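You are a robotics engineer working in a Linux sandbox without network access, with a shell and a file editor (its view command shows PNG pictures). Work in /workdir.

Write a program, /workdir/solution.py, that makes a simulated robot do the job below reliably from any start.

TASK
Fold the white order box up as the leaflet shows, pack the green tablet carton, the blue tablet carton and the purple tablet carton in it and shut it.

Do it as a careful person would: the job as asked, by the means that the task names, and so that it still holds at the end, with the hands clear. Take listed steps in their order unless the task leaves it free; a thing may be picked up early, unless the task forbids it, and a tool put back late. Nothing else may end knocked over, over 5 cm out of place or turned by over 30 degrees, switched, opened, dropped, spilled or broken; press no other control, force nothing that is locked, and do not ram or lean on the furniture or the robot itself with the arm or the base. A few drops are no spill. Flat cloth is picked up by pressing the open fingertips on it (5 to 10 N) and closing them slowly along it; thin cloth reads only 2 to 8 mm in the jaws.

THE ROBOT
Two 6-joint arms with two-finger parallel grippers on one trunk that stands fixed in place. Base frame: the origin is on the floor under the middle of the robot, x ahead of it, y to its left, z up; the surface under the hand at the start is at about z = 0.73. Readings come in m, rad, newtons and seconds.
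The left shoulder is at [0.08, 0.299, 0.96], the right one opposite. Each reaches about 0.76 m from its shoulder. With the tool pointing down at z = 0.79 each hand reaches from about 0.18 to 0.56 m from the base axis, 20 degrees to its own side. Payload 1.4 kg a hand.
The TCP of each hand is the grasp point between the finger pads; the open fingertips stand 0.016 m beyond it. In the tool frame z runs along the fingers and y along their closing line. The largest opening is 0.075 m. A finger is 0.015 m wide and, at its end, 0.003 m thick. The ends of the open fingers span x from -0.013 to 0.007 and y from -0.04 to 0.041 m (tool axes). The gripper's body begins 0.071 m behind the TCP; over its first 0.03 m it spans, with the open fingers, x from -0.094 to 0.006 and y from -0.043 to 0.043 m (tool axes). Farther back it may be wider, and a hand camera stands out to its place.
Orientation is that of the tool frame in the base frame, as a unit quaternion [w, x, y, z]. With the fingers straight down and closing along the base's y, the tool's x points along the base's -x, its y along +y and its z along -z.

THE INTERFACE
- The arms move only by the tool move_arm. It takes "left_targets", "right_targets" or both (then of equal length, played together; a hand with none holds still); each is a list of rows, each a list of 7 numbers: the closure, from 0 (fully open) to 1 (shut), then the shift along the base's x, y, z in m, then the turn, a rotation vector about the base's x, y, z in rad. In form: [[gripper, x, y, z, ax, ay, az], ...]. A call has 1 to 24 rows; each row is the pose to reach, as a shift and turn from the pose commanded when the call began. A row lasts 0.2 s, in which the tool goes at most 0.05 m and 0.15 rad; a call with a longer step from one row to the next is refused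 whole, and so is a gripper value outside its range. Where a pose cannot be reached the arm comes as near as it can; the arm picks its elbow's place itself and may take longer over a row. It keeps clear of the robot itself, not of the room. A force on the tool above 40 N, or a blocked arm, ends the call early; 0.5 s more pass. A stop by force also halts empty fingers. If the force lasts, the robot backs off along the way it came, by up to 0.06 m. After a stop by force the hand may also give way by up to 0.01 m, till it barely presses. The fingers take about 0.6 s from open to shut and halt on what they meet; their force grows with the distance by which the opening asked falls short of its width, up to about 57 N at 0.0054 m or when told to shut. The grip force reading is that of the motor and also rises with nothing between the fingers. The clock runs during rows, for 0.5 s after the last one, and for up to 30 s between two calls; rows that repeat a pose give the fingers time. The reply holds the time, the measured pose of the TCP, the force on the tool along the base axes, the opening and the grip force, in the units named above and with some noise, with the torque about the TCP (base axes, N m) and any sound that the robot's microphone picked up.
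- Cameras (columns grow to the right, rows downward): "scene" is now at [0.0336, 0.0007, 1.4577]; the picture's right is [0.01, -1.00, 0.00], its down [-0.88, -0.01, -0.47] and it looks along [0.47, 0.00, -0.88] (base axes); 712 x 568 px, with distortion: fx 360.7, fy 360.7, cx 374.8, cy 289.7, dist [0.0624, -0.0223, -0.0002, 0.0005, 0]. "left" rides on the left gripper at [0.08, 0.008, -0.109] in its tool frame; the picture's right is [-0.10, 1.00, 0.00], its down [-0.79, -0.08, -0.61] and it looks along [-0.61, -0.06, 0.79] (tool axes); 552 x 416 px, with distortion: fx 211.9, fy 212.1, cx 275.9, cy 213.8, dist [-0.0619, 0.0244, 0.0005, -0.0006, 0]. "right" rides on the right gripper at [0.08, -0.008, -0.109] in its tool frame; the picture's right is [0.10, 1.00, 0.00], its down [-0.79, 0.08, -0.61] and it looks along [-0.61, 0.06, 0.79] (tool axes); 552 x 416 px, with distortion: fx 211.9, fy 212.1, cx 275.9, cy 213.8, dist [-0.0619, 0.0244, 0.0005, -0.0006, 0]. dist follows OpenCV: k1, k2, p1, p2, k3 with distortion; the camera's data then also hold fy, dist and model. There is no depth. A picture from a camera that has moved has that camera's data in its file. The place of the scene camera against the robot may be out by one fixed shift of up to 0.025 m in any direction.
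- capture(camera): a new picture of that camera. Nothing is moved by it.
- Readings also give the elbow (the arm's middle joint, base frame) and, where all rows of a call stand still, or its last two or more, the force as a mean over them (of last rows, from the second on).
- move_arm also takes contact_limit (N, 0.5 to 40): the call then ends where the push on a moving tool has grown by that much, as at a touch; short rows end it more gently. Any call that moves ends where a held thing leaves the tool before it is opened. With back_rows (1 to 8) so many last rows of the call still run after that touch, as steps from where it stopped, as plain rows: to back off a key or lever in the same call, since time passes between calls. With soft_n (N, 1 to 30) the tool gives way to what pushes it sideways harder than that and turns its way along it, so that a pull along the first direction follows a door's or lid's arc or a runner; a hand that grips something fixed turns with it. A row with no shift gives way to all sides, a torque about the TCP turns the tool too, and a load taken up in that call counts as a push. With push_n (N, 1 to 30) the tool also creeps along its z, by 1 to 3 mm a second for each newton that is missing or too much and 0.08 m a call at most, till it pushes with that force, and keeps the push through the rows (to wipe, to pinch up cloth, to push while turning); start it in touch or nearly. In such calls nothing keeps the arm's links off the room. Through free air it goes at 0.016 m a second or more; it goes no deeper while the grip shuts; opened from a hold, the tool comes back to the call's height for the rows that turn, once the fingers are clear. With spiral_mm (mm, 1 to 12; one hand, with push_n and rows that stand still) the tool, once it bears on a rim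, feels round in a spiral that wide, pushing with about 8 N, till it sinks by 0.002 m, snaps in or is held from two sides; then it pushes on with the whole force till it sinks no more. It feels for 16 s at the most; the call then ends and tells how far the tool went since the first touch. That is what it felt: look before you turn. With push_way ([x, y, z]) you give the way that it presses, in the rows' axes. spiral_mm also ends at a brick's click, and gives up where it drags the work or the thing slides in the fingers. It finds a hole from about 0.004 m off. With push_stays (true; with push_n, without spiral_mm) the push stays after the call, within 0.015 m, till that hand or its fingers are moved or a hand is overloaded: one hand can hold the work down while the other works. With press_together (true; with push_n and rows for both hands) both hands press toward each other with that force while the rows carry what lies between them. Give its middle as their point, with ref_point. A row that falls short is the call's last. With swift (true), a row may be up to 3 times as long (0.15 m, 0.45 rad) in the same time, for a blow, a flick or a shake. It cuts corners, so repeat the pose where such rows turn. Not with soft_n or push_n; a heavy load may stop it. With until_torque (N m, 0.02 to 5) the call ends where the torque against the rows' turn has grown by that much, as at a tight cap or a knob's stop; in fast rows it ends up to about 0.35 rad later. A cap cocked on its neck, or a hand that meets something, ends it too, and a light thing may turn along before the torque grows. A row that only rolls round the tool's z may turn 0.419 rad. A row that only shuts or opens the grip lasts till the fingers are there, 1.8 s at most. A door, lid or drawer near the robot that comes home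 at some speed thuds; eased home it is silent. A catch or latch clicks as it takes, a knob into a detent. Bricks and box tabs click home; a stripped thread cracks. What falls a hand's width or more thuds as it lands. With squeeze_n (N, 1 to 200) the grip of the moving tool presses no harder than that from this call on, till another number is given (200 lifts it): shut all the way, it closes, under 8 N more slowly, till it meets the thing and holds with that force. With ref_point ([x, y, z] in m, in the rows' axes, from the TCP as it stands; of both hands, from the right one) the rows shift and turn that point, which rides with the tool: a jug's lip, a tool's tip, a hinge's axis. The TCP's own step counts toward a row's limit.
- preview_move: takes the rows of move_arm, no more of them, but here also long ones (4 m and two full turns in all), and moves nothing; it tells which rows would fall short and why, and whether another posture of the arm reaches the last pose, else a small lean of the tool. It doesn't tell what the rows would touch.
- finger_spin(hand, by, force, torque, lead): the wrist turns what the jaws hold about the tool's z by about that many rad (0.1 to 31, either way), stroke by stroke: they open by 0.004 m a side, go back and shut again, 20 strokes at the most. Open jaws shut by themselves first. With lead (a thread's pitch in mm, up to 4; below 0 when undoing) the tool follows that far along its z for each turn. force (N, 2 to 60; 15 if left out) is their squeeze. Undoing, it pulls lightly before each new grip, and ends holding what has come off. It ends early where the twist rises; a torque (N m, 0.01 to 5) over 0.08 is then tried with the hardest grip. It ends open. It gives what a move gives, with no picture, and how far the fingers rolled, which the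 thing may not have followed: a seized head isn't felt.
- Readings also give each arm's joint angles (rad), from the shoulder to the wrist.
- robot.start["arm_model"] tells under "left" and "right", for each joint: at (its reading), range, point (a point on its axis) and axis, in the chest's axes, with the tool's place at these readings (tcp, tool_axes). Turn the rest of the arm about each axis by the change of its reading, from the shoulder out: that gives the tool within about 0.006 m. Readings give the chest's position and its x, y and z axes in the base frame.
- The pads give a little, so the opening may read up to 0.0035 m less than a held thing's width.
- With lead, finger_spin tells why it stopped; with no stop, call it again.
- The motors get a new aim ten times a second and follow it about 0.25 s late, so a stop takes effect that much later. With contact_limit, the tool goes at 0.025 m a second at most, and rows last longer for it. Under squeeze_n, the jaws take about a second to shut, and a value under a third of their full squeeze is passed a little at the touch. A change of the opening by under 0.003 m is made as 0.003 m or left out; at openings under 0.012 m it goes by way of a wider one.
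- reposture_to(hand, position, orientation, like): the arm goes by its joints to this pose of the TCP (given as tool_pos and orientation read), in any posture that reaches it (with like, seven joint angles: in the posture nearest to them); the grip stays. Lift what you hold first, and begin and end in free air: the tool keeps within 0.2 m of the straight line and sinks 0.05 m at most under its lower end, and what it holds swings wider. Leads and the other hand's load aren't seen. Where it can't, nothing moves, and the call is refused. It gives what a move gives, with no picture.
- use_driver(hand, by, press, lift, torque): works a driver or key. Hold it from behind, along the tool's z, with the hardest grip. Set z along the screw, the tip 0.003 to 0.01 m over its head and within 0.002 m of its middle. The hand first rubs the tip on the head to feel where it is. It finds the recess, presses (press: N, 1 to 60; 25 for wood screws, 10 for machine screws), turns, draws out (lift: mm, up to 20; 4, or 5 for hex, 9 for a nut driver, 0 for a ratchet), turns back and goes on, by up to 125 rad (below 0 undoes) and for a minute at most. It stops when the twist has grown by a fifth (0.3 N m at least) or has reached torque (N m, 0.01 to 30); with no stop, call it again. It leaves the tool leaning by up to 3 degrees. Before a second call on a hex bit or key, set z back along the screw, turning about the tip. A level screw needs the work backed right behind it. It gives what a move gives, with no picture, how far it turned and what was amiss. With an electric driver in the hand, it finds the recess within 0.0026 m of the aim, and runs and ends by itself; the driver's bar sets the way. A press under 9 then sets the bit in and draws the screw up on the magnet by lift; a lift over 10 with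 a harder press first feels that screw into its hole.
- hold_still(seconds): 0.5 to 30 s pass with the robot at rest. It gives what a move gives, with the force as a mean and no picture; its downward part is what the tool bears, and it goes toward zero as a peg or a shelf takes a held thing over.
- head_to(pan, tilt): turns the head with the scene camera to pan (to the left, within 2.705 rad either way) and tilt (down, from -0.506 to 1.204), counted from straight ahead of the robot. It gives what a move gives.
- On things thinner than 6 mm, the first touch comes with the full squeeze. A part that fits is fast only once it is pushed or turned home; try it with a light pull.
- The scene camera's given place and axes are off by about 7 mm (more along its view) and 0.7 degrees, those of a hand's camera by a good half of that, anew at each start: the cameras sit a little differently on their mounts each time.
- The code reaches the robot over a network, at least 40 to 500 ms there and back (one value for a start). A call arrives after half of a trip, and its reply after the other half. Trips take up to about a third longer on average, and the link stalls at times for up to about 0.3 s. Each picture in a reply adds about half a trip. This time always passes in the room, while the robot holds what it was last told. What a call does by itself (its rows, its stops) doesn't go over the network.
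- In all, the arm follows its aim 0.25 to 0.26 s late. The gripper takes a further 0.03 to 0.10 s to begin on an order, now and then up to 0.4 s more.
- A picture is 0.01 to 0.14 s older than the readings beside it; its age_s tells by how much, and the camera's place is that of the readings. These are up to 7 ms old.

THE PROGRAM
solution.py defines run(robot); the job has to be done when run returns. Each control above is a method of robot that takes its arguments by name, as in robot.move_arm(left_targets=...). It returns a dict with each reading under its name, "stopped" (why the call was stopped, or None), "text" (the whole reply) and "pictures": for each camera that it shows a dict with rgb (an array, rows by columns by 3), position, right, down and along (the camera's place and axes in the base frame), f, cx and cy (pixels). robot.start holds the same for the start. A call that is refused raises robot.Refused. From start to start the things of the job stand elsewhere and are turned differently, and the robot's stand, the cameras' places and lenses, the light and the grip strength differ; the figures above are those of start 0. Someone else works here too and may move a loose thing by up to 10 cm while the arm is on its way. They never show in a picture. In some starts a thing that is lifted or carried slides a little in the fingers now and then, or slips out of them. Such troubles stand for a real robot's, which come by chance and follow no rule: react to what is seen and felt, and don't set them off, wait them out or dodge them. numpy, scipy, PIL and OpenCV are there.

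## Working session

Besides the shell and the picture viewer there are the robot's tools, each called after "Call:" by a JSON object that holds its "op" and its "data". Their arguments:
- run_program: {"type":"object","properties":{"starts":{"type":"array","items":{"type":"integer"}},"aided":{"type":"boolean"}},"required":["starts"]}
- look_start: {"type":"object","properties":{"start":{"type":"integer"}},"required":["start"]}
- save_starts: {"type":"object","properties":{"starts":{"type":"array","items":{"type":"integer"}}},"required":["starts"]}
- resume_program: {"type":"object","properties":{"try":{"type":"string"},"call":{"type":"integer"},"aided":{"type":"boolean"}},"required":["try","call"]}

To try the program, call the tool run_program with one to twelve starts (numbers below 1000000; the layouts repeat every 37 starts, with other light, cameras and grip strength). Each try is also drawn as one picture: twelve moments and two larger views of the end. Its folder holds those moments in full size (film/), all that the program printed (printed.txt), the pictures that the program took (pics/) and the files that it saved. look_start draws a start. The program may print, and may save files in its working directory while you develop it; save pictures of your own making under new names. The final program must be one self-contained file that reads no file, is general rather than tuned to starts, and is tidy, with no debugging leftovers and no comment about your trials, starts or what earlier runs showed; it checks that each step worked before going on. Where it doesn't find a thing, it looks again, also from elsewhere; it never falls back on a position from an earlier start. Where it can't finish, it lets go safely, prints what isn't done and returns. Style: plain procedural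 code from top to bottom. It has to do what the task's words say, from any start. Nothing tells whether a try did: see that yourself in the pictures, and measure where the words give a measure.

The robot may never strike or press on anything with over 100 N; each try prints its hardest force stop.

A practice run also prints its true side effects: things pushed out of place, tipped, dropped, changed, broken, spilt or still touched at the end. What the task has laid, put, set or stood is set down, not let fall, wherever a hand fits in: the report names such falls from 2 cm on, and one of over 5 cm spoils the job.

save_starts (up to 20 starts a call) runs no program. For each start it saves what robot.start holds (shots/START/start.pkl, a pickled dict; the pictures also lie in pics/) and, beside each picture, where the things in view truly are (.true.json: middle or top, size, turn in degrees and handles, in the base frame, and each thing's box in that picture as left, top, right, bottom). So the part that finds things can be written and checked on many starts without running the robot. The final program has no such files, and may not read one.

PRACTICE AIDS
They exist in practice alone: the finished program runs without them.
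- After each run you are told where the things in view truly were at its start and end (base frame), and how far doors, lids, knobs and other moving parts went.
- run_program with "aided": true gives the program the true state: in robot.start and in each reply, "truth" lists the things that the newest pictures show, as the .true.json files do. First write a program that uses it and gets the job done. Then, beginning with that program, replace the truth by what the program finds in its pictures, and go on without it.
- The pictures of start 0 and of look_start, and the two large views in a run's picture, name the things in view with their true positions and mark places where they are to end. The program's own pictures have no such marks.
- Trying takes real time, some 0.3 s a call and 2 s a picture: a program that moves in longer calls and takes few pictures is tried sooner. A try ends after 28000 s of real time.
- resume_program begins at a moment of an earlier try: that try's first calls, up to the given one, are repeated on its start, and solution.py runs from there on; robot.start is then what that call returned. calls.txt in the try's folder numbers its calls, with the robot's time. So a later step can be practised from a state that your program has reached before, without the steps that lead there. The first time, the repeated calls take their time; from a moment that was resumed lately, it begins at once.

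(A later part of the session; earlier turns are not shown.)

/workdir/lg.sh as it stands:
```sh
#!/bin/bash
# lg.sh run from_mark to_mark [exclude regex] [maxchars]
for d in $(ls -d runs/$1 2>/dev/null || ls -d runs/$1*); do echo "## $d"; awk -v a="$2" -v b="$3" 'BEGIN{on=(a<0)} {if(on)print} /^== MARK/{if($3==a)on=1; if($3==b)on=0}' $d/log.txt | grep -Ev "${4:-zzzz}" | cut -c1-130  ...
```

```bash
cd /workdir; cat c3.py c6.py dev.py x2.py
```

```text
# ---------------------------------------------------------------- the cartons in a picture

# The colours of the cartons' bands, the table and the card against the white of a label (logs of red, green and blue).
BANDS = {'green': (-0.78, -0.32, -0.61), 'blue': (-0.8, -0.53, -0.21), 'purple': (-0.4, -0.8, -0.57)}
BEIGE, CARD_WHITE = (-0.28, -0.34, -0.49), (-0.2, -0.2, -0.24)
CARTON_TOP = 0.017


def tone(log_rgb):
    """A colour with most of its brightness taken out."""
    return np.float32(log_rgb - 0.75 * np.mean(log_rgb, -1, keepdims=True))


def carton_pattern(name, ground, window, degrees, slant, step):
    """How the carton shows on the plane of its top (half band, half label, with its sides), and which part counts."""
    pattern, mask = np.array(ground), False
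    for depth, colour in ((1, (-0.6, -0.62, -0.66)), (0.5, np.add(BANDS[name], -0.4)), (0, None)):
        x, y = np.moveaxis(((window - depth * slant) @ about(UP, degrees))[..., :2] * 1000, -1, 0)
        within = np.minimum(36 - abs(x), 20 - abs(y))
        on, band = (np.clip(0.5 + mm / step / 1000, 0, 1)[..., None] for mm in (within, y))
        pattern = (1 - on) * pattern + on * (colour if depth else band * BANDS[name])
        mask = mask | (within > -7 + 4 * depth)
    return tone(pattern), np.float32(mask)


def in_box_frame(place):
    """A place (x, y, turn) as seen from the box, in mm and degrees."""
    return np.r_[(place[:2] - S.mean[:2]) @ about(UP, S.mean[2])[:2, :2] * 1000, wrap(place[2] - S.mean[2])]


def over_box(place):
    x, y, _ = in_box_frame(place)
    return abs(x) < 90 and -100 < y < 200


def match_carton(view, name, centre, reach, turns, step):
    """How well, and where near the centre (x, y, turn), the picture shows the carton."""
    top = ground_grid(centre, reach + 0.06, step) + CARTON_TOP * UP
    image = sample(tone(np.log(view.rgb)), project(view, top))
    window = ground_grid((0, 0), 0.06, step)
    edge = len(window) // 2
    slant = np.clip((view.at - np.r_[centre[:2], 0]) / (view.at[2] - TABLE), -1.3, 1.3) * CARTON_TOP
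    ground = CARD_WHITE if reach < 0.05 and over_box(centre) else BEIGE
    best = (-1, centre)
    for degrees in centre[2] + np.array(turns):
        pattern, mask = carton_pattern(name, ground, window, degrees, slant, step)
        pattern = (pattern - pattern[mask > 0].mean(0)) * mask[..., None]
        sums = cv2.filter2D(image, -1, mask)
        spread = cv2.filter2D(dot(image, image), -1, mask) - dot(sums, sums) / mask.sum()
        scores = 2 * cv2.matchTemplate(image, pattern, cv2.TM_CCORR) / (spread[edge:-edge, edge:-edge] + np.square(pattern).sum())
        i, j = np.unravel_index(scores.argmax(), scores.shape)
        if scores[i, j] > best[0]:
            best = (scores[i, j], np.r_[top[i + edge, j + edge, :2], degrees])
    return best


def band_shows(view, name, place):
    """Whether a band of the carton's colour lies at the place, with its label beside it and an end either way."""
    patch = ground_grid((0, 0), 0.004, 0.002).reshape(-1, 3) + (CARTON_TOP - TABLE) * UP
    band, *round_it = (sample(np.log(view.rgb), project(view, on_box(place, x, y, 0) + patch * [long, 1, 1] @ about(UP, place[2]).T)).mean(0)
                       for x, y, long in ((0, 10, 7), (0, -10, 7), (52, 10, 1), (-52, 10, 1)))
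    hue, contrast = BANDS[name] - np.mean(BANDS[name]), band - round_it
    hue, contrast = hue / np.linalg.norm(hue), contrast - contrast.mean(1, keepdims=True)
    return (contrast @ hue).min() > 0.1 and contrast[0] @ hue > 0.85 * np.linalg.norm(contrast[0])


def find_carton(view, name, place, reach, swing=180):
    """The carton's place (x, y, turn) within a reach and a swing of the given one, or None."""
    least = 0.65 if reach > 0.05 else 0.5
    for reach, swing, degrees, step in ((reach, swing, 15, 0.004), (0.024, swing, 10, 0.003), (0.005, 7, 2, 0.001)):
        score, place = match_carton(view, name, place, reach, range(-swing, swing + 1, degrees), step)
    S.quality = score  #dev
    return place if score > least and band_shows(view, name, place) else None


# ---------------------------------------------------------------- the table and what stands on it

CELL = 0.01
GROUND = ground_grid((0.35, 0), 0.75, CELL)
HEIGHTS = np.arange(30) * CELL
TALLEST = 0.145                   # how tall a thing is taken to be if no table shows behind it


def cell_of(points):
    return (points[..., :2] - GROUND[0, 0, :2]) / CELL


def look_up(field, points):
    """The value of a map of the table (or of the room over it) at the points."""
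    cells = np.concatenate([cell_of(points), (points[..., 2:3] - TABLE) / CELL][:field.ndim - 1], -1)
    return ndimage.map_coordinates(field, np.moveaxis(cells, -1, 0), order=1, mode='nearest')


def hull(cells):
    return cv2.fillConvexPoly(np.zeros(cells.shape, np.uint8), cv2.convexHull(np.argwhere(cells.T)), 1) > 0


def grown(cells, by):
    return ndimage.distance_transform_edt(~cells) <= by / CELL


def covered_by(outlines):
    cells = np.zeros(GROUND.shape[:2], np.uint8)
    for corners in outlines:
        cv2.fillPoly(cells, [np.int32(cell_of(corners)[:, ::-1] * 16)], 1, shift=4)
    return cells > 0


def carton_corners(place):
    return np.array([on_box(place, x, y, 0) for x, y in ((36, 20), (-36, 20), (-36, -20), (36, -20))])


def survey(view):
    """From a scene picture: how far each place is from the table's edge, and from what may stand on the table."""
    known = grown(covered_by(panel_corners(S.mean[BOX])), 0.015)
    for place in S.cartons.values():
        known |= grown(covered_by([carton_corners(place)]), 0.02)
    uv = project(view, GROUND)
    colour = sample(np.log(cv2.blur(view.rgb, (3, 3))), uv)
    warm = colour[..., 0] - colour[..., 2]
    near = grown(known, 0.05) & ~known
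    off = colour - np.median(colour[near & (warm > np.percentile(warm[near], 85) - 0.06)], 0)
    lighter, tinted = off.mean(-1), np.linalg.norm(off - off.mean(-1, keepdims=True), axis=-1)
    seamless = cv2.morphologyEx(view.light, cv2.MORPH_CLOSE, np.ones((5, 5)))
    rough = sample(cv2.morphologyEx(seamless, cv2.MORPH_GRADIENT, np.ones((5, 5))), uv)
    beige = visible(view, GROUND) & (tinted < 0.055) & (abs(lighter + 0.15) < 0.6)
    parts = ndimage.label(ndimage.binary_opening(beige & (rough < 0.15) | known, np.ones((3, 3))))[0]
    table = np.isin(parts, parts[known & (parts > 0)]) & ~known
    table = ndimage.binary_closing(table | known & hull(table & near), np.ones((2, 2)))
    foot = view.at * [1, 1, 0]
    along_rays = np.array([look_up(np.float32(table), foot + (GROUND - foot) * share) > 0.5 for share in np.arange(0.5, 1, 0.02)])
    things = ndimage.binary_opening(~table & ~known & hull(table) & along_rays.any(0), np.ones((2, 2)))
    hidden = np.array([look_up(np.float32(table | known), foot + (GROUND - foot) / (1 - z / (view.at[2] - TABLE))) < 0.5 for z in HEIGHTS])
    solid = np.moveaxis(things & np.logical_and.accumulate(hidden), 0, -1) & (HEIGHTS < TALLEST)
    solid[..., :4] |= ndimage.binary_opening(~table & ~known & ((lighter > 0.03) | (tinted > 0.3)) & (GROUND[..., 0] > 0.25), np.ones((3, 3)))[..., None]
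    S.room = np.float32(ndimage.distance_transform_edt(~solid) - 0.5) * CELL
    S.footing = np.float32(ndimage.distance_transform_edt(table) - ndimage.distance_transform_edt(~table)) * CELL - CELL / 2
    S.dbg = table, solid.sum(-1)  #dev


def carton_distance(points):
    """How far the points are from the nearest carton that lies on the table."""
    distance = np.full(points.shape[:-1], 1.0)
    for place in S.cartons.values():
        beyond = abs((points - on_box(place, 0, 0, 0)) @ about(UP, place[2])) - [0.036, 0.02, CARTON_TOP]
        distance = np.minimum(distance, np.linalg.norm(np.maximum(beyond, 0), axis=-1) + np.minimum(beyond[..., :2].max(-1), 0))
    return distance


# ---------------------------------------------------------------- handling the cartons

STATION = np.array([0.39, 0])      # about where both hands can work on the box
PLACES_INSIDE = (-50, 0, 50)


def carton_grip(place, facing, z, jaws):
    return straddle(crease_frame(place, (0, 0), (0, 1), facing), 0, z, 0, jaws)


def carton_outline(hand, facing, place=ORIGIN):
    return {hand: [carton_grip(place, facing, z, 60) for z in (6, 62)]}


def grip_ease(hand, places):
    """For each place, how well the hand takes a carton there, and the facing for that."""
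    values = np.array([ease(carton_outline(hand, facing), places) for facing in (1, -1)])
    return values.max(0), 1 - 2 * values.argmax(0)


def take_from_memory(name):
    """Where a carton lies; it is looked for if that isn't known. From here on it no longer counts as being in the way."""
    if name in S.cartons:
        return S.cartons.pop(name)
    for view in side_views():
        inside_box = [(place_inside(S.mean[BOX], x, 1), 0.03) for x in PLACES_INSIDE if 'front' in S.done]
        for centre, reach in [(np.array([0.4, 0, 0]), 0.6), (view.at * [1, 1, 0], 0.25)] + inside_box:
            place = find_carton(view, name, centre, reach)
            if place is not None:
                return place
    raise Stuck(f"the {name} carton can't be seen")


def see_carton(hand, name, place, goal):
    """Bring the hand to the goal near a carton and find the carton from there."""
    travel(hand, goal)
    view = picture(hand)
    seen = find_carton(view, name, place, 0.03, 30)
    if seen is None:
        seen = find_carton(view, name, place, 0.14)
    note('carton', name, 'q%.2f' % S.quality, seen is not None and carton_error(name, seen))  #dev
    if seen is None:
        raise Moved
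    return seen


def free_table(places, box):
    """How far a carton at each of the places would be from the table's edge, the box and other things."""
    points = np.concatenate([places[..., :2], 0 * places[..., :1] + TABLE], -1)
    things = np.minimum(look_up(S.room, points), carton_distance(points)) - 0.05
    from_box = look_up(ndimage.distance_transform_edt(~covered_by(panel_corners(S.mean[BOX]))) * CELL, points) - 0.045
    return np.minimum(np.minimum(things, look_up(S.footing, points) - 0.045), from_box if box else 1)


def table_places(turns):
    return np.stack(np.meshgrid(np.arange(0.19, 0.6, 0.015), np.arange(-0.6, 0.6, 0.015), turns), -1).reshape(-1, 3)


def draw_nearer(name, place):
    """Drag a carton that no hand can grip to where one can."""
    leanings = np.array([about(UP, a) @ about([0, 1, 0], lean) @ about(UP, b - a) @ DOWN
                         for lean in (8, 20, 32, 44, 54) for a in range(0, 360, 20) for b in range(0, 360, 20)])
    top = np.array([0, 0, 1000 * CARTON_TOP])
    hand = max(HANDS, key=lambda hand: drag_ease(hand, on_box(place, *top), leanings).max())
    goals = table_places([place[2]])
    cost = np.linalg.norm(goals - place, axis=1) + 20 * np.maximum(-free_table(np.linspace(place, goals, 12)[2:], True), 0).mean(0)
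    cost += 0.1 * lack(grip_ease(hand, goals)[0]) + (free_table(goals, False) < 0)
    goal = goals[cost.argmin()]
    eases = np.minimum(*(drag_ease(hand, on_box(end, *top), leanings) for end in (place, goal)))
    if cost.min() > 1 or eases.max() < 0.05:
        raise Stuck(f"the {name} carton is out of reach")
    R = leanings[(np.minimum(eases, AMPLE) - 0.1 * leanings[:, 2, 2]).argmax()]
    note('draw', name, hand, goal.round(2), round(cost.min(), 2), round(eases.max(), 2), R[:, 2].round(2))  #dev
    rest(other(hand))
    seen = see_carton(hand, name, place, waypoint(on_box(place, *top) + 0.07 * UP, R, OPEN))
    if apart(seen, place) < 0.04:
        drag(hand, np.array([on_box(p, *top) for p in np.linspace(seen, goal, 8)]), [R] * 8)
        seen = see_carton(hand, name, np.r_[goal[:2], seen[2]], S.aim[hand])
    S.cartons[name] = seen
    raise Moved


def pick_up(hand, name, place, facing):
    rest(other(hand))
    seen = see_carton(hand, name, place, carton_grip(place, facing, 62, OPEN))
    if apart(seen, place) > 0.035:
        S.cartons[name] = seen
        raise Moved
    go(hand, carton_grip(seen, facing, 62, 60), carton_grip(seen, facing, 27, 60), free=True)
    settle(hand)
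    go(hand, carton_grip(seen, facing, 6 + 3 * over_box(seen), 60), step=0.008)
    if not 34 < grip(hand, S.aim[hand], 25) < 44:
        raise Halted
    go(hand, raised(S.aim[hand], 0.018))


def carry(hand, goal):
    """Take the held carton to the goal waypoint by the lowest route that keeps clear of everything."""
    start, things = S.aim[hand], box_points(S.mean[BOX])
    things = np.vstack([things, [on_box(c, x, 0, 20) for c in S.cartons.values() for x in (-25, 25)] or things])
    detours = [[changed(end, p=np.array([x, y, start.p[2]]))] for x in (0.25, 0.28, 0.31)
               for y in np.linspace(start.p[1], goal.p[1], 5) for end in (start, goal)]
    routes = []
    for detour in [[]] + detours:
        p, R = joint_route(hand, *(joints_for(hand, w.p, w.R) for w in [start, *detour, goal]))
        below = ((np.linalg.norm(p[:, None, :2] - things[:, :2], axis=-1) < 0.075) * (things[:, 2] - TABLE)).max(1)
        p[:, 2] = TABLE + TIP[2] + np.maximum(below + 0.016, 0.024)
        centres, radii = spheres(hand, p, R, 40)
        clear = [np.minimum((look_up(S.room, centres + height * UP) - radii).min(-1), look_up(S.room, p + height * UP) - 0.03) > 0.012
                 for height in HEIGHTS]
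        p[:, 2] = ndimage.maximum_filter1d(p[:, 2] + HEIGHTS[np.argmax(clear, 0)], 3)
        room = min(joint_margin(joints_for(hand, p, R)).min() - 0.05, from_plate(*spheres(hand, p, R, 40)).min(), look_up(S.footing, p).min())
        if room > 0.01 or not detour:
            routes.append((p[:, 2].max() + p[:, 2].mean() + 0.001 * len(p), p, R))
    _, p, R = min(routes, key=lambda route: route[0])
    note('carry at', round((p[:, 2].max() - TABLE - TIP[2]) * 1000))  #dev
    go(hand, *[changed(start, p=p, R=R) for p, R in zip(p, R)], goal, free=True)
    if opening(hand) < 30:
        raise Halted


def set_down(hand, place, facing, z):
    go(hand, carton_grip(place, facing, z + 18, 0), free=True)
    settle(hand)
    go(hand, carton_grip(place, facing, z + 4, 0), step=0.008)
    go(hand, *[carton_grip(place, facing, z + 4, 46)] * 3, carton_grip(place, facing, 62, 46), carton_grip(place, facing, 62, OPEN), squeeze_n=200)


def out_of_the_way(places):
    """How far places are from where the blank lies and where it will be turned about."""
    return np.minimum(np.minimum(*(np.linalg.norm(places[..., :2] - centre, axis=-1) for centre in (STATION, S.mean[:2]))), 0.37)


def park(name):
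    """Move a carton one step toward a spot where it isn't in the way of the folding; tells whether it may stay."""
    place = take_from_memory(name)
    spots = table_places(np.arange(0, 180, 30))
    spots = spots[free_table(spots, False) > 0]
    eases = {hand: grip_ease(hand, spots)[0] for hand in HANDS}
    worth = {hand: out_of_the_way(spots) - 0.03 * lack(eases[hand]) - (free_table(spots, True) < 0) for hand in HANDS}
    takers = [hand for hand in HANDS if grip_ease(hand, place)[0] > ENOUGH - 0.02]
    best = max(HANDS, key=lambda hand: min(worth[hand].max(), 0.29) + 0.03 * (hand in takers))
    note('park', name, round(out_of_the_way(place), 2), takers, {h: round(worth[h].max(), 2) for h in HANDS})  #dev
    if out_of_the_way(place) > min(worth[best].max() - 0.03, 0.3) or not takers and np.linalg.norm(place[:2] - STATION) > 0.2:
        S.cartons[name] = place
        return True
    if not takers:
        draw_nearer(name, place)
    hand = best if best in takers else takers[0]
    spot = spots[((worth[hand] if hand == best else np.minimum(*eases.values())) - 0.2 * np.hypot(*(spots - place)[:, :2].T)).argmax()]
    facing = grip_ease(hand, place)[1][0]
    spot[2] += 180 * (grip_ease(hand, spot)[1][0] != facing)
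    note('to', hand, spot.round(2))  #dev
    pick_up(hand, name, place, facing)
    carry(hand, carton_grip(spot, facing, 26, 0))
    set_down(hand, spot, facing, 3 * over_box(spot))
    S.cartons[name] = see_carton(hand, name, spot, S.aim[hand])
    return hand == best


def place_inside(box, x, end):
    return np.r_[on_box(box, x, 5, 0)[:2], box[2] + 90 * end]


def lies_inside(place):
    x, y, degrees = in_box_frame(place)
    return abs(x) < 60 and -6 < y < 20 and abs(abs(degrees) - 90) < 12


def pack(name):
    """Move a carton one step toward its place in the box; tells whether it is seen to lie there."""
    place = take_from_memory(name)
    if not lies_inside(place):
        facings = {hand: facing[0] for hand in HANDS for value, facing in [grip_ease(hand, place)] if value > ENOUGH - 0.02}
        if not facings:
            draw_nearer(name, place)
        S.cartons[name] = place
        hand, x, end = bring([way(name + ' carton', None, (hand, x, end), carton_outline(hand, facings[hand], place_inside(ORIGIN, x, end)))
                              for hand in facings for x in PLACES_INSIDE if x not in S.packed for end in (1, -1)]).arguments
        facing, source = facings[hand], S.cartons.pop(name)
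        pick_up(hand, name, source, facing)
        carry(hand, carton_grip(place_inside(S.mean[BOX], x, end), facing, 58, 0))
        box_seen, place = look(picture(hand)), place_inside(S.mean[BOX], x, end)
        if not box_seen or ease(carton_outline(hand, facing), place)[0] < 0.05:
            carry(hand, carton_grip(source, facing, 26, 0))
            set_down(hand, source, facing, 0)
            S.cartons[name] = source
            find_box()
            return False
        go(hand, carton_grip(place, facing, 58, 0), free=True)
        set_down(hand, place, facing, 3)
        look(picture(hand))
        place = see_carton(hand, name, place, S.aim[hand])
    if not lies_inside(place):
        S.cartons[name] = place
        return False
    S.packed.add(min(PLACES_INSIDE, key=lambda x: abs(x - in_box_frame(place)[0])))
    return True


def for_each_carton(step):
    for name in BANDS:
        keep_trying(lambda: step(name), 10, f"the {name} carton couldn't be moved")


# ---------------------------------------------------------------- the job

def wake(robot):
    S.robot, S.reply = robot, robot.start
    S.mean, S.cov = np.zeros(47), np.zeros((47, 47))
    S.done, S.tried, S.packed, S.cartons, S.clicks, S.sprung = set(), set(), set(), {}, 0, (0, 0)
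    S.room, S.footing = np.ones((2, 2, 2)), np.ones((2, 2))
    expect(slice(0, 3), [0.4, 0, 0], [0.3, 0.3, 180])
    expect(SCENE, 0, [0.012] * 3 + [0.009] * 3)
    S.sent, S.aim, S.last_q, S.heading, S.lag, S.lag_cov, S.mount, S.mount_score, S.mount_looks = ({} for _ in range(9))
    for hand in HANDS:
        # The joints may be off by degrees, but in such a way that the TCP is off by millimetres only.
        J = pose_for(hand, joints_for(hand, SHOULDER[hand] * [6, 0.4, 0.85], DOWN))[2][:3]
        information = np.diag(np.radians([1, 2.5, 2.5, 2.5, 1.8, 3.5]) ** -2) + J.T @ J / 0.005 ** 2
        lasting = slice(ARM[hand].start, ARM[hand].start + 6)
        S.cov[lasting, lasting] = np.linalg.inv(information)
        S.aim[hand] = waypoint(UP, DOWN, min(opening(hand), OPEN))
        forget_aim(hand)
        S.heading[hand] = np.zeros(6)
        S.lag[hand] = np.array([[0, friction] for friction in (0.004, 0.02, 0.014, 0.018, 0.012, 0.012)])
        S.lag_cov[hand] = np.array([np.diag([0.004, 0.005]) ** 2] * 6)
        S.mount_score[hand], S.mount_looks[hand] = np.zeros(len(MOUNT_SHIFTS)), 0


def get_bearings():
    """Find the box, the cartons and the free table, with all three cameras agreeing on where they are."""
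    rest(*HANDS)
    S.reply = S.robot.head_to(pan=0, tilt=1.05)
    for calibrated in (False, True):
        view = look(picture('scene')) if calibrated else None
        view = view or find_box()
        places = {name: find_carton(view, name, np.array([0.45, 0, 0]), 0.5) for name in BANDS}
        S.cartons = {name: place for name, place in places.items() if place is not None}
        survey(view)
        for hand in HANDS * (not calibrated):
            points = np.array([on_box(S.mean[BOX], 0, y, 20) for y in (-30, 20, 70, 120)])
            travel(hand, over_point(hand, points[drag_ease(hand, points).argmax()]))
            look(picture(hand))
            rest(hand)
    return True


def run(robot):
    wake(robot)
    try:
        keep_trying(get_bearings, 3, "the table couldn't be looked over")
        for_each_carton(park)
        work_through(flap_ways('right side', 'left side'), 'sides')
        work_through(ear_ways(), 'ears')
        work_through(flap_ways('wall top') + upright_ways(), 'hem and the sides')
        work_through(front_ways(), 'front wall')
        work_through(flap_ways('right lid wing', 'left lid wing', 'lid flap'), "lid's wings and flap")
        for_each_carton(pack)
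        keep_trying(shut_box, 20, "the lid didn't stay shut")
        print('The box is folded, packed and shut.')
    except (Stuck, robot.Refused) as trouble:
        let_go_of_all()
        for hand in HANDS:
            with suppress(Halted):
                rest(hand)
        print(f'Not finished: {trouble}. The box is not shut and holds {len(S.packed)} of the 3 cartons.')
import sys, pickle, time, traceback, zlib
np.set_printoptions(precision=4,suppress=True,linewidth=200,legacy='1.25')
OUT=open('log.txt','w'); LOG=[]; TRUTH={}; RESUME=None; UNTIL=99; SIMT=2400
#RES
AB=dict(zip(NAMES[1:],'Rs Ls Rfe Lfe Rbe Lbe fw wt iw bw lid Rw Lw fl'.split()))
def log(*a): print(*a,file=OUT,flush=True)
def tr(n): return tr('wall top')+tr('inner wall') if n=='hem' else round(TRUTH[n]['now']) if n in TRUTH else 0
def tangles(): return ' '.join(f'{a}{tr(n)}' for n,a in AB.items() if abs(tr(n))>1)
def note(*a): log('     ',*[f'{AB.get(x,x)}={tr(x)}' if isinstance(x,str) and (x in AB or x=='hem') else x for x in a])
def front_truth(): return '%d/%d/%d S%d/%d E%d/%d'%tuple(tr(n) for n in('front wall','wall top','inner wall','right side','left side','right front ear','left front ear'))
def lid_truth():
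    if not TRUTH: return ''
    S.robot.capture(camera='scene'); b=TRUTH['box']
    return ' '.join(f'{a}{tr(n)}' for n,a in AB.items() if a in('bw','lid','fl'))+' %s'%np.r_[(b['centre'][:2]-S.mean[:2])@about(UP,S.mean[2])[:2,:2]*1000,b['tilt']].round()
def carton_error(name,p):
    t=TRUTH.get(name+' tablet carton'); return np.r_[(p[:2]-t['centre'][:2])*1000,wrap(p[2]-t['yaw']),t['foot_top_z'][1]*1000-747].round() if t else p.round(3)
def snap(): return zlib.compress(pickle.dumps({k:({h:np.float16(x-x.max()) for h,x in v.items()} if k=='mount_score' else np.float16(np.minimum(v,.2)) if k=='room' else v) for k,v in vars(S).items() if k not in('robot','reply')}))
def mark(tag): LOG.append(dict(what='mark',tag=tag,t=S.reply['t'],call=S.robot.n,snap=snap(),truth=dict(TRUTH))); log('== MARK',tag,'call',S.robot.n,'t',round(S.reply['t']),S.mean[:3].round(2),tangles())
class Spy:
    def __init__(s,r): s.r=r; s.start=r.start; s.Refused=r.Refused; s.n=0; s.last=None; s.take(r.start)
    def take(s,r):
        for t in r.get('truth') or []: TRUTH[t['name'].replace('white order box','').strip() or 'box']=t
    def __getattr__(s,name):
        def call(**k):
            if S.reply['t']>SIMT and not getattr(Spy,'late',0): Spy.late=1; raise KeyboardInterrupt('time')
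            r=getattr(s.r,name)(**k); s.n+=1; s.take(r)
            LOG.append(dict(what=name,call=s.n,args=k,tr={n:tr(n) for n in AB},box=TRUTH.get('box'),**{a:b for a,b in r.items() if a not in('pictures','truth')}))
            if name=='capture': LOG[-1]['pic']={a:b for a,b in r['pictures'][k['camera']].items() if a!='rgb'}
            if name=='move_arm':
                extra=[l[:150] for l in r['text'].split('\n') if not l.startswith(('stops so far','stopped','t:','left_','right_','chest','head','left joints','right joints'))]
                msg=((r['stopped'] or '')[:90],extra)
                if (msg[0] and 'left the tool' not in msg[0] or extra) and str(msg)[:50]!=s.last: log('   !!',s.n,[f.name for f in traceback.extract_stack() if f.name not in('call','go')][-1],*msg)
                s.last=str(msg)[:50]
            return r
        return call
_cf=command_for
def command_for(hand,w):
    q=joints_for(hand,w.p,w.R)-joint_error(hand)
    if joint_margin(q)<-.03 and getattr(Spy,'warned',-99)<S.robot.n-15: Spy.warned=S.robot.n; log('   RANGE',S.robot.n,hand,q.round(2))
    return _cf(hand,w)
_look=look
def look(view,*a,**k):
    pre=(S.mean.copy(),S.cov.copy()); v0={x:getattr(view,x) for x in('at','R','pivot','link','camera')}; v=_look(view,*a,**k); b=TRUTH.get('box')
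    err='' if not b else '%s'%np.r_[(S.mean[:2]-b['centre'][:2])*1000,wrap(S.mean[2]-b['yaw'])].round(); un=a[0] if a and a[0] else {}
    log('  look',S.robot.n,view.camera[0],'q%.2f'%S.quality,err or S.mean[:3].round(3),' '.join(f'{s}{angle(n):.0f}'+(f'/{tr(n)}' if b else '') for n,s in AB.items() if n in un or ('hem' in un and s in('wt','iw')) or (b and abs(angle(n)-tr(n))>7)))
    LOG.append(dict(what='look',call=S.robot.n,a=a,k=k,pre=pre,post=S.mean.copy(),q=S.quality,view0=v0,view=v and {x:getattr(v,x) for x in('at','R','pivot')},truth=dict(TRUTH)))
    return v
_fc=find_carton
def find_carton(view,*a):
    r=_fc(view,*a); LOG.append(dict(what='carton',call=S.robot.n,a=a,view={x:getattr(view,x) for x in('at','R','pivot','camera')},box=S.mean[BOX].copy(),r=r,q=S.quality,truth=dict(TRUTH))); return r
def stages():
    return [lambda: keep_trying(get_bearings,3,'bearings'), lambda: for_each_carton(park), lambda: work_through(flap_ways('right side', 'left side'),'sides'),
            lambda: work_through(ear_ways(),'ears'), lambda: work_through(flap_ways('wall top') + upright_ways(),'hem'), lambda: work_through(front_ways(),'front'),
            lambda: work_through(flap_ways('right lid wing', 'left lid wing', 'lid flap'),'wings'), lambda: for_each_carton(pack),
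            lambda: keep_trying(shut_box,20,'lid')]
def run(robot):
    wake(Spy(robot)); first=0
    global RESUME,SIMT
    if RESUME:
        RESUME=RESUME[min(RESUME,key=lambda t:abs(t-robot.start['t']))]; SIMT+=robot.start['t']
        d=pickle.loads(zlib.decompress(RESUME[0])); d['mount_score']={h:np.float64(x) for h,x in d['mount_score'].items()}; d['room']=np.float32(d['room']); vars(S).update(d); S.robot.n=RESUME[1]; TRUTH.update({**RESUME[2],**TRUTH}); first=RESUME[3]+1
    try:
        for i,f in enumerate(stages()):
            if first<=i<=UNTIL: f(); mark(i)
    except BaseException: log('Error '+' < '.join(f'{f.name}:{f.lineno}' for f in traceback.extract_tb(sys.exc_info()[2])[::-1][:6])+' '+repr(sys.exc_info()[1])[:200])
    finally: log('END',S.reply['t'],tangles()); pickle.dump(LOG,open('log.pkl','wb'))

_rp=ridge_pose; _tl=tuck_lid; _sp=stop_path
def tuck_lid(holder,side):
    global ridge_pose,stop_path
    kind=-1 if hasattr(S,'sab') else int(S.robot.start['left_tool_pos'][0]*1e4)%6; S.sab=1
    if kind==0: note('SABOTAGE flap'); ridge_pose=lambda box,side,fold,bend,push,pinch,far,deep:_rp(box,side,fold,min(bend,50),push,min(pinch,1),far,deep)
    if kind==3: note('SABOTAGE stop'); stop_path=lambda box,side,further=0:_sp(box,side,further-9)
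    try: _tl(holder,side)
    finally: ridge_pose=_rp; stop_path=_sp
```

```bash
cd /workdir; for s in 14 16 18; do ./lg.sh 067_start$s 7 9 zzzz 2600; done; grep -h "MARK" runs/067_start1[468]/log.txt | cut -c1-170
```

```text
## runs/067_start14
plan lid=0 20 [0.39 -0.05 -192.9 ] legs 1|leg right right 1 [0.39 -0.05 -192.9 ]|L 700 r q68 [5 3 0]|grip 2.3|L 708 r q72 [5 3 1]|way (left, 1) 0.2|L 714 l q76 [4 4 1]|L 720 r q72 [4 2 1]|grip 2.6|L 729 r q67 [4 1 2] bw29/31 lid0/15|over bw91 lid30 fl52 [3 2 0]|stop 0 41|ready bw91 lid45 fl53 [3 2 0]|steered 40 bw80 lid40 fl76 [3 2 0]|ready bw91 lid11 fl66 [3 1 2]|steered 31 bw78 lid39 fl80 [4 -13 0]|ready bw89 lid8 fl71 [4 -13 1]|steered 46 bw50 lid35 fl95 [1 -53 0]|bands 339|L 776 s q69 [8 12 0] wt83/92 iw97/87 bw36/49 lid32/18 fl56/65|plan lid=18 19 [0.41 -0.05 -194.9 ] legs 1|leg right right 1 [0.41 -0.05 -194.9 ]|L 780 r q72 [9 10 0] wt83/92 iw96/87 bw36/49 lid32/18 fl56/65|grip 2.3|L 789 r q71 [6 3 1] wt83/92 iw96/87 bw36/49 lid32/18 fl57/65|way (left, 1) 0.2|L 795 l q70 [5 3 1] wt83/92 iw95/87 bw38/49 lid31/18 fl54/65|over bw88 lid33 fl65 [4 5 0]|stop 0 41|ready bw91 lid45 fl65 [4 4 0]|steered 39 bw83 lid41 fl73 [4 5 0]|ready bw91 lid11 fl75 [4 4 0]|steered 37 bw82 lid38 fl76 [6 0 0]|ready bw91 lid7 fl74 [5 -1 0]|steered 40 bw65 lid44 fl88 [5 -23 0]|bands 307|L 842 s q70 [7 9 0] wt83/93 iw96/86 bw41/49 lid35/26 Lw83/76 fl59/68|plan lid=26 20 [0.42 -0.03 -194.72] legs 0|way (left, 1) 0.17|L 846 l q68 [7 7 0] wt83/93 iw96/86 bw41/49 lid35/26 Lw83/76|over bw80 lid43 fl68 [5 8 0]|stop 1 38|ready bw90 lid46 fl68 [5 8 0]|steered 47 bw73 lid52 fl77 [5 8 0]|ready bw91 lid10 fl77 [5 8 0]|steered 44 bw76 lid48 fl82 [5 6 0]|ready bw89 lid9 fl74 [6 7 0]|steered 43 bw78 lid43 fl76 [6 6 0]|bands 333|L 894 s q68 [7 10 -0] wt84/92 iw96/86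 bw38/50 lid31/17 Lw83/74 fl55/68|plan lid=17 21 [0.42 -0.02 -195.05] legs 0|way (left, 1) 0.17|L 898 l q67 [7 8 0] wt84/92 iw96/86 bw37/50 lid32/17 Lw83/74 fl59/68|over bw85 lid37 fl68 [5 9 0]|stop 2 38|ready bw91 lid45 fl68 [5 8 0]|steered 42 bw82 lid40 fl78 [5 8 0]|ready bw84 lid14 fl73 [7 -11 0]|steered 38 bw67 lid54 fl75 [4 -10 0]|ready bw70 lid31 fl73 [16 -11 1]|steered 42 bw58 lid58 fl81 [7 -11 0]|bands 316|L 947 s q69 [7 8 -0] wt84/92 iw96/87 bw41/47 Lw83/72 fl60/71|way (left, 1) 0.19|L 951 l q67 [7 7 0] wt84/92 iw96/87 bw39/47 lid38/31 Lw83/72|over bw72 lid52 fl71 [6 8 0]|stop 1 38|ready bw81 lid53 fl71 [6 8 0]|steered 44 bw71 lid57 fl103 [6 8 0]|ready bw91 lid9 fl80 [6 8 0]|steered 43 bw78 lid46 fl75 [6 7 0]|ready bw91 lid6 fl75 [6 7 0]|steered 43 bw76 lid45 fl76 [6 5 0]|bands 326|L 996 s q68 [7 7 1] wt84/92 iw96/87 bw40/50 lid34/22 Lw83/72 fl58/69|plan lid=22 15 [0.41 -0.02 -192.46] legs 0|way (left, 1) 0.19|L 1000 l q70 [7 6 1] wt84/92 iw96/87 bw39/50 lid34/22 Lw83/72|over bw80 lid44 fl69 [5 7 0]|stop 1 38|ready bw89 
## runs/067_start16
plan lid=0 16 [0.39 -0.06 177.69] legs 1|leg right right 1 [0.39 -0.06 177.69]|L 655 r q70 [-10 1 -1]|grip 2.0|L 663 r q70 [-11 1 0]|way (left, 1) 0.25|L 669 l q75 [-11 -2 -0]|L 675 r q85 [-10 -2 0]|grip 2.6|L 684 r q69 [-9 -3 0] bw30/32 lid0/14|over bw91 lid28 fl60 [-9 -3 0]|stop -1 42|ready bw91 lid45 fl68 [-9 -3 0]|steered 39 bw81 lid44 fl73 [-9 -3 0]|ready bw91 lid13 fl77 [-9 -3 0]|steered 39 bw84 lid39 fl75 [-10 -3 0]|ready bw91 lid12 fl76 [-10 -3 0]|steered 37 bw87 lid32 fl76 [-10 -4 0]|bands 304|L 729 s q71 [-6 0 -0] wt81/90 iw97/89 bw36/49 lid29/14|way (left, 1) 0.25|L 733 l q72 [-8 -1 -0] wt81/90 iw98/89 lid22/14|over bw91 lid34 fl55 [-8 -1 0]|stop 0 41|ready bw91 lid45 fl60 [-8 -1 0]|steered 38 bw86 lid38 fl92 [-8 -1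 0]|ready bw91 lid11 fl80 [-8 -1 0]|steered 37 bw82 lid40 fl75 [-7 -6 0]|ready bw90 lid5 fl73 [-6 -25 0]|steered 40 bw71 lid32 fl94 [-6 -33 0]|bands 309|L 782 s q74 [-6 1 -0] wt81/94 iw98/85 bw38/50 lid32/17 fl57/69|way (left, 1) 0.21|L 786 l q72 [-7 0 -0] wt81/94 iw98/85 bw39/50 lid29/17|over bw90 lid33 fl69 [-7 -1 0]|stop 0 40|ready bw91 lid45 fl69 [-7 -1 0]|steered 41 bw83 lid41 fl91 [-7 -1 0]|ready bw91 lid11 fl80 [-7 -1 0]|steered 39 bw67 lid55 fl76 [-6 -16 0]|ready bw82 lid16 fl72 [-6 -16 0]|steered 44 bw61 lid58 fl79 [-6 -18 0]|bands 295|L 832 s q73 [-6 0 -0] wt81/94 iw98/85 bw42/49 lid34/26|plan lid=26 15 [0.38 -0.03 177.59] legs 1|leg left front wall 1 [0.38 -0.03 177.59]|L 836 l q73 [-7 0 -0] wt81/94 iw98/85|grip 9.0|L 846 l q75 [-10 -1 -1] wt81/92 iw98/86|way (left, 1) 0.23|L 849 l q70 [-9 -2 -1] wt82/92 iw98/86|over bw79 lid50 fl63 [-9 -2 0]|stop 0 41|ready bw84 lid51 fl63 [-9 -2 0]|steered 48 bw68 lid58 fl100 [-9 -2 0]|ready bw91 lid12 fl88 [-8 -6 0]|steered 37 bw60 lid61 fl76 [-7 -22 0]|ready bw82 lid14 fl77 [-7 -22 0]|steered 40 bw47 lid52 fl100 [-8 -43 0]|bands 320|L 897 s q72 [-7 -1 0] wt82/93 iw98/86 bw40/48 lid34/22 Rw81/74 fl58/72|plan lid=22 16 [0.36 -0.02 178.19] legs 1|leg right right 1 [0.36 -0.02 178.19]|L 901 r q70 [-8 -2 -0] wt82/93 iw98/86 lid29/22 fl54/72|grip 2.0|L 910 r q68 [-10 -2 -1] wt82/93 iw97/86 fl55/72|way (left, 1) 0.25|L 916 l q66 [-10 -3 -1] wt82/93 iw97/86 fl53/72|over bw82 lid43 fl72 [-10 -3 0]|stop -1 41|ready bw90 lid46 fl72 [-10 -3 0]|steered 46 bw73 lid52 fl86 [-10 -3 0]|ready bw91 lid11 fl81 [-10 -3 0]|steered 37 bw60 lid60 fl76 [-9 -26 0]|ready bw77 lid21 fl74 [-9 -26 0]|steered 41 bw57 lid57 fl82 [-9 -26 0]|bands 295|L 959 s q71 [-8 -2 -0] wt82/93 iw97/86 bw44/50 lid34/26 fl58/68|way (left, 1) 0.22|L 963 l q73 [-8 -3 -0]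 wt82/93 iw97/86|over bw78 lid47 fl68 [-8 -3 0]|stop 0 41|ready 
## runs/067_start18
plan lid=0 17 [0.38 -0.04 179.75] legs 1|leg right right 1 [0.38 -0.04 179.75]|L 756 r q48 [-13 3 3]|L 760 s q72 [-13 -1 1]|plan lid=0 17 [0.36 -0.02 178.17] legs 1|leg right front wall 1 [0.36 -0.02 178.17]|L 764 r q69 [-14 -1 0]|grip 9.0|L 774 r q66 [-15 -1 -0]|way (left, 1) 0.22|SABOTAGE flap|L 780 l q69 [-15 -3 -0]|L 786 r q76 [-14 -4 -0]|grip 2.6|L 795 r q72 [-14 -6 1] bw28/26 lid0/22|over bw90 lid34 fl60 [-13 -7 0]|stop -1 41|ready bw91 lid45 fl60 [-13 -8 0]|steered 20 bw91 lid45 fl98 [-13 -8 0]|ready bw91 lid24 fl96 [-13 -8 1]|steered 20 bw91 lid45 fl103 [-13 -9 0]|ready bw91 lid23 fl101 [-13 -9 0]|steered 20 bw91 lid45 fl102 [-13 -10 0]|bands 301|L 846 s q73 [-13 -1 0] bw43/50 lid34/23 fl59/82|way (left, 1) 0.22|L 850 l q65 [-14 -2 0] fl75/82|over bw88 lid35 fl82 [-13 -3 0]|stop -1 41|ready bw91 lid45 fl82 [-13 -3 0]|steered 44 bw81 lid44 fl89 [-13 -2 0]|ready bw91 lid11 fl84 [-13 -3 0]|steered 43 bw79 lid44 fl84 [-13 -6 0]|ready bw91 lid9 fl84 [-12 -7 0]|steered 50 bw55 lid34 fl114 [-14 -50 0]|bands 316|L 900 s q58 [-16 -29 0] iw98/89 bw49/50 lid34/15 Lw82/73 fl55/82|way (left, 1) 0.22|L 904 l q50 [-16 -29 0] iw98/89 lid34/15 Lw82/73 fl55/82|L 908 s q57 [-16 -28 1] iw98/89 lid33/15 Lw81/73 fl54/82|way (left, 1) 0.22|L 912 l q50 [-16 -28 1] iw98/89 lid33/15 Lw81/73 fl54/82|L 916 s q58 [-16 -28 1] iw98/89 lid33/15 Lw81/73 fl53/82|way (left, 1) 0.22|L 920 l q49 [-16 -28 1] iw98/89 lid33/15 Lw81/73 fl53/82|L 924 s q57 [-16 -27 1] iw98/89 lid32/15 Lw81/73 fl52/82|way (left, 1) 0.22|L 928 l q50 [-16 -27 1] iw98/89 lid32/15 Lw81/73 fl52/82|L 932 s q58 [-16 -28 1] iw98/89 lid32/15 Lw81/73 fl52/82|way (left, 1) 0.22|L 936 l q51 [-16 -27 0] iw97/89 lid29/15 Lw81/73 fl53/82|over bw80 lid30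 fl102 [-14 -28 0]|stop 2 33|ready bw90 lid37 fl92 [-14 -28 0]|steered 35 bw60 lid63 fl102 [-14 -27 0]|ready bw79 lid22 fl85 [-14 -28 0]|steered 41 bw52 lid68 fl84 [-14 -28 0]|ready bw74 lid26 fl84 [-14 -28 0]|steered 43 bw52 lid66 fl80 [-14 -28 0]|bands 302|L 981 s q70 [-12 0 -1] iw97/88 bw44/47 Lw81/70 fl59/77|plan lid=32 18 [0.36 0.03 174.14] legs 0|way (left, 1) 0.18|L 985 l q66 [-12 -1 -1] iw98/88 Lw81/70|over bw72 lid52 fl77 [-12 -2 0]|stop 0 39|ready bw82 lid52 fl77 [-12 -2 0]|steered 51 bw67 lid59 fl82 [-12 -1 0]|ready bw91 lid12 fl86 [-11 -2 0]|steered 43 bw83 lid39 fl93 [-12 -2 0]|ready bw88 lid12 fl81 [-12 -2 0]|steered 40 bw91 lid30 fl92 [-12 -3 0]|bands 303|L 1035 s q68 [-12 1 -0] iw98/89 bw40/50 lid35/22 Lw81/69 fl58/77|plan lid=22 19 [0.36 0.03 173.71] legs 0|way (left, 1) 0.17|L 1039 l q66 [-13 -1 -0] iw98/89 Lw81/69|over bw81 lid47 fl77 [-13 -2 0]|stop 20
== MARK 0 call 19 t 49 [  0.49   0.02 -68.93] 
== MARK 1 call 81 t 156 [  0.49   0.02 -68.93] 
== MARK 2 call 179 t 330 [  0.41  -0.08 -73.79] Rs85 Ls88 Rfe-9 Lfe-13 Rbe-9 Lbe-13
== MARK 3 call 286 t 518 [ 0.4  -0.14 12.16] Rs69 Ls71 Rfe87 Lfe89 Rbe87 Lbe89
== MARK 4 call 364 t 644 [ 0.39 -0.11 12.22] Rs85 Ls88 Rfe81 Lfe88 Rbe86 Lbe88 wt53 iw3
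== MARK 5 call 435 t 762 [ 0.39 -0.05 12.2 ] Rs88 Ls89 Rfe90 Lfe90 Rbe86 Lbe88 fw89 wt80 iw99
== MARK 6 call 588 t 1020 [   0.33   -0.09 -162.36] Rs88 Ls89 Rfe90 Lfe90 Rbe86 Lbe88 fw89 wt80 iw99 Rw88 Lw81 fl52
== MARK 7 call 697 t 1216 [   0.37   -0.05 -192.9 ] Rs89 Ls89 Rfe90 Lfe90 Rbe86 Lbe88 fw89 wt80 iw99 Rw88 Lw81 fl52
== MARK 0 call 19 t 47 [  0.46  -0.09 -69.62] 
== MARK 1 call 81 t 155 [  0.46  -0.09 -69.62] 
== MARK 2 call 180 t 317 [  0.42  -0.12 -71.1 ] Rs84 Ls86 Rfe-5 Lfe-9 Rbe-5 Lbe-9
== MARK 3 call 285 t 483 [  0.4   -0.21 -11.75] Rs69 Ls69 Rfe85 Lfe88 Rbe88 Lbe89
== MARK 4 call 345 t 570 [  0.41  -0.2  -11.07] Rs85 Ls86 Rfe84 Lfe88 Rbe88 Lbe88 wt54 iw2
== MARK 5 call 417 t 670 [  0.38  -0.14 -10.5 ] Rs89 Ls89 Rfe90 Lfe90 Rbe88 Lbe88 fw89 wt81 iw98
== MARK 6 call 532 t 843 [ 0.52 -0.25 80.99] Rs88 Ls90 Rfe90 Lfe90 Rbe87 Lbe88 fw89 wt81 iw98 Rw82 Lw90 fl57
== MARK 7 call 652 t 1044 [  0.39  -0.12 147.69] Rs88 Ls91 Rfe90 Lfe90 Rbe87 Lbe88 fw89 wt81 iw98 Rw82 Lw90 fl57
== MARK 0 call 17 t 45 [  0.41  -0.11 -67.94] 
== MARK 1 call 57 t 114 [  0.41  -0.11 -67.94] 
== MARK 2 call 146 t 258 [  0.4   -0.11 -68.44] Rs84 Ls86 Rfe-6 Lfe-10 Rbe-6 Lbe-10
== MARK 3 call 286 t 459 [ 0.41 -0.12 55.7 ] Rs84 Ls70 Rfe82 Lfe89 Rbe88 Lbe89
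== MARK 4 call 327 t 515 [ 0.41 -0.11 55.2 ] Rs84 Ls87 Rfe81 Lfe89 Rbe88 Lbe88 wt51 iw3
== MARK 5 call 399 t 617 [ 0.38 -0.1  10.22] Rs89 Ls89 Rfe90 Lfe90 Rbe88 Lbe88 fw89 wt81 iw98
== MARK 6 call 508 t 787 [  0.49  -0.16 129.82] Rs89 Ls89 Rfe90 Lfe90 Rbe88 Lbe88 fw89 wt81 iw98 Rw74 Lw78 fl60
== MARK 7 call 753 t 1180 [  0.36  -0.08 134.75] Rs89 Ls89 Rfe90 Lfe90 Rbe88 Lbe88 fw89 wt79 iw100 Rw74 Lw78 fl60
```

```bash
cd /workdir; for r in 063_start2 066_start9 066_start15 066_start11 067_start17 067_start19 067_start22 067_start24; do echo "## $r $(grep 'MARK 7' runs/$r/log.txt | cut -c20-170)"; awk '/MARK 7/{on=1} on' runs/$r/log.txt | grep -E "over|ready|steered|stop|pressed|tuck|bw" | grep -v look | head -9 | sed 's/^ *//; s/  */ /g' | cut -c1-70 | tr '\n' '|'; echo; done; ls runs/066_start*/ -d
```

```text
## 063_start2 t 1172 [ 0.38 -0.02 22.13] Rs89 Ls89 Rfe90 Lfe90 Rbe80 Lbe88 fw89 wt86 iw93 Rw93 Lw91 fl55
over bw91 lid31 fl55 [-7. 1. 0.]|ready bw91 lid51 fl56 [-7. -1. 0.]|148 bw90 lid60 fl66 [-7. -1. 0.]|150 bw83 lid71 fl80 [-7. -1. 0.]|156 bw84 lid75 fl92 [-7. -1. 0.]|162 bw84 lid76 fl93 [-7. -1. 0.]|169 bw85 lid80 fl95 [-7. -1. 0.]|pressed bw91 lid93 fl86 [-7. -2. 0.]|lid=96 [47, 45, 42, 50, 41, 52] [89. 90.] bw87 lid96 fl82 [-5. -1. 0.]|
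## 066_start9 t 1121 [   0.37   -0.04 -184.92] Rs88 Ls89 Rfe90 Lfe90 Rbe88 Lbe88 fw89 wt80 iw99 Rw84 Lw92 fl55
over bw91 lid30 fl54 [-2. -1. 0.]|ready bw91 lid53 fl55 [-2. -1. 0.]|148 bw83 lid69 fl64 [-2. -1. 0.]|150 bw84 lid72 fl83 [-2. -1. 0.]|156 bw85 lid77 fl97 [-2. -1. 0.]|162 bw85 lid80 fl97 [-2. -1. 0.]|169 bw86 lid84 fl96 [-2. -1. 0.]|pressed bw91 lid93 fl85 [-2. -1. 0.]|lid=96 [11, 12, 26, 26, 26, 25, 52, 57] [86. 96.] bw87 lid96 fl81 [-1.|
## 066_start15 t 996 [  0.34  -0.1  -44.83] Rs91 Ls88 Rfe90 Lfe90 Rbe90 Lbe87 fw89 wt80 iw99 Rw89 Lw92 fl58
over bw91 lid28 fl65 [ 0. -3. 0.]|ready bw91 lid55 fl60 [ 0. -3. 0.]|148 bw84 lid74 fl66 [ 0. -3. 0.]|150 bw84 lid74 fl72 [ 0. -3. 0.]|156 bw84 lid75 fl85 [ 0. -3. 0.]|162 bw85 lid82 fl96 [ 0. -3. 0.]|169 bw86 lid88 fl95 [ 0. -3. 0.]|pressed bw91 lid93 fl85 [-0. -7. 0.]|lid=95 [18, 36, 37, 31, 36, 36, 55, 45] [83. 81.] bw87 lid95 fl83 [ 0.|
## 066_start11 t 995 [  0.33  -0.05 204.06] Rs88 Ls92 Rfe90 Lfe90 Rbe88 Lbe88 fw89 wt81 iw98 Rw83 Lw91 fl60
lid=0 [71, 51, 33, 32, 43, 41, 47, 54] [0. 0.] bw0 lid0 fl60 [-1. -3. |over bw91 lid31 fl60 [2. 1. 0.]|ready bw91 lid47 fl67 [ 4. -10. 0.]|148 bw91 lid59 fl77 [2. 3. 0.]|150 bw91 lid68 fl82 [-2. 24. 0.]|156 bw91 lid73 fl76 [-3. 38. 0.]|162 bw90 lid73 fl75 [-3. 40. 0.]|169 bw90 lid73 fl75 [-3. 41. 0.]|pressed bw91 lid87 fl10 [-3. 39. 0.]|
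## 067_start17 t 1060 [  0.32   0.04 350.29] Rs90 Ls88 Rfe90 Lfe90 Rbe88 Lbe88 fw89 wt80 iw99 Rw87 Lw91 fl58
SABOTAGE stop|over bw91 lid30 fl58 [-4. 2. 0.]|stop 28 -2|stop 4 40|ready bw91 lid53 fl58 [-4. 2. 0.]|steered 3 bw86 lid86 fl92 [-4. 2. 0.]|pressed bw91 lid93 fl87 [-4. 1. 0.]|== MARK 8 call 690 t 1179 [ 0.38 0.04 364.38] Rs90 Ls90 Rfe90 Lfe90 Rb|END 1178.8 Rs90 Ls90 Rfe90 Lfe90 Rbe90 Lbe89 fw89 wt81 iw98 bw87 lid96|
## 067_start19 t 994 [  0.38  -0.03 172.46] Rs90 Ls88 Rfe90 Lfe90 Rbe84 Lbe87 fw89 wt81 iw98 Rw92 Lw90 fl56
over bw91 lid31 fl56 [4. 4. 0.]|stop 0 38|ready bw91 lid55 fl56 [4. 4. 0.]|steered 11 bw84 lid75 fl90 [4. 4. 0.]|pressed bw90 lid90 fl-24 [4. 1. 0.]|over bw58 lid67 fl-6 [1. 7. 0.]|stop 1 38|ready bw61 lid66 fl4 [1. 7. 0.]|steered 46 bw63 lid65 fl52 [1. 7. 0.]|
## 067_start22 t 1081 [  0.34  -0.12 -51.97] Rs90 Ls88 Rfe90 Lfe90 Rbe92 Lbe88 fw89 wt80 iw99 Rw90 Lw92 fl53
over bw91 lid27 fl53 [-1. -5. 0.]|stop 0 38|ready bw91 lid49 fl55 [-1. -5. 0.]|steered 14 bw90 lid66 fl64 [-1. -5. 0.]|pressed bw87 lid92 fl-8 [-2. -3. 0.]|over bw56 lid68 fl-6 [-2. 2. 0.]|stop 2 37|ready bw59 lid67 fl6 [-2. 2. 0.]|steered 50 bw56 lid68 fl60 [-2. 2. 0.]|
## 067_start24 t 1049 [   0.31    0.05 -146.33] Rs88 Ls90 Rfe90 Lfe90 Rbe91 Lbe87 fw89 wt80 iw99 Rw90 Lw92 fl52
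over bw91 lid31 fl52 [ 4. -2. 0.]|stop -2 43|ready bw91 lid53 fl52 [ 4. -2. 0.]|steered 8 bw85 lid78 fl90 [ 4. -2. 0.]|pressed bw85 lid77 fl82 [ 4. -2. 0.]|over bw60 lid63 fl52 [ 1. -5. 0.]|stop -1 41|ready bw63 lid65 fl53 [ 1. -4. 0.]|steered 48 bw55 lid68 fl75 [ 2. -4. 0.]|
runs/066_start1/
runs/066_start11/
runs/066_start14/
runs/066_start15/
runs/066_start20/
runs/066_start3/
runs/066_start8/
runs/066_start9/
```

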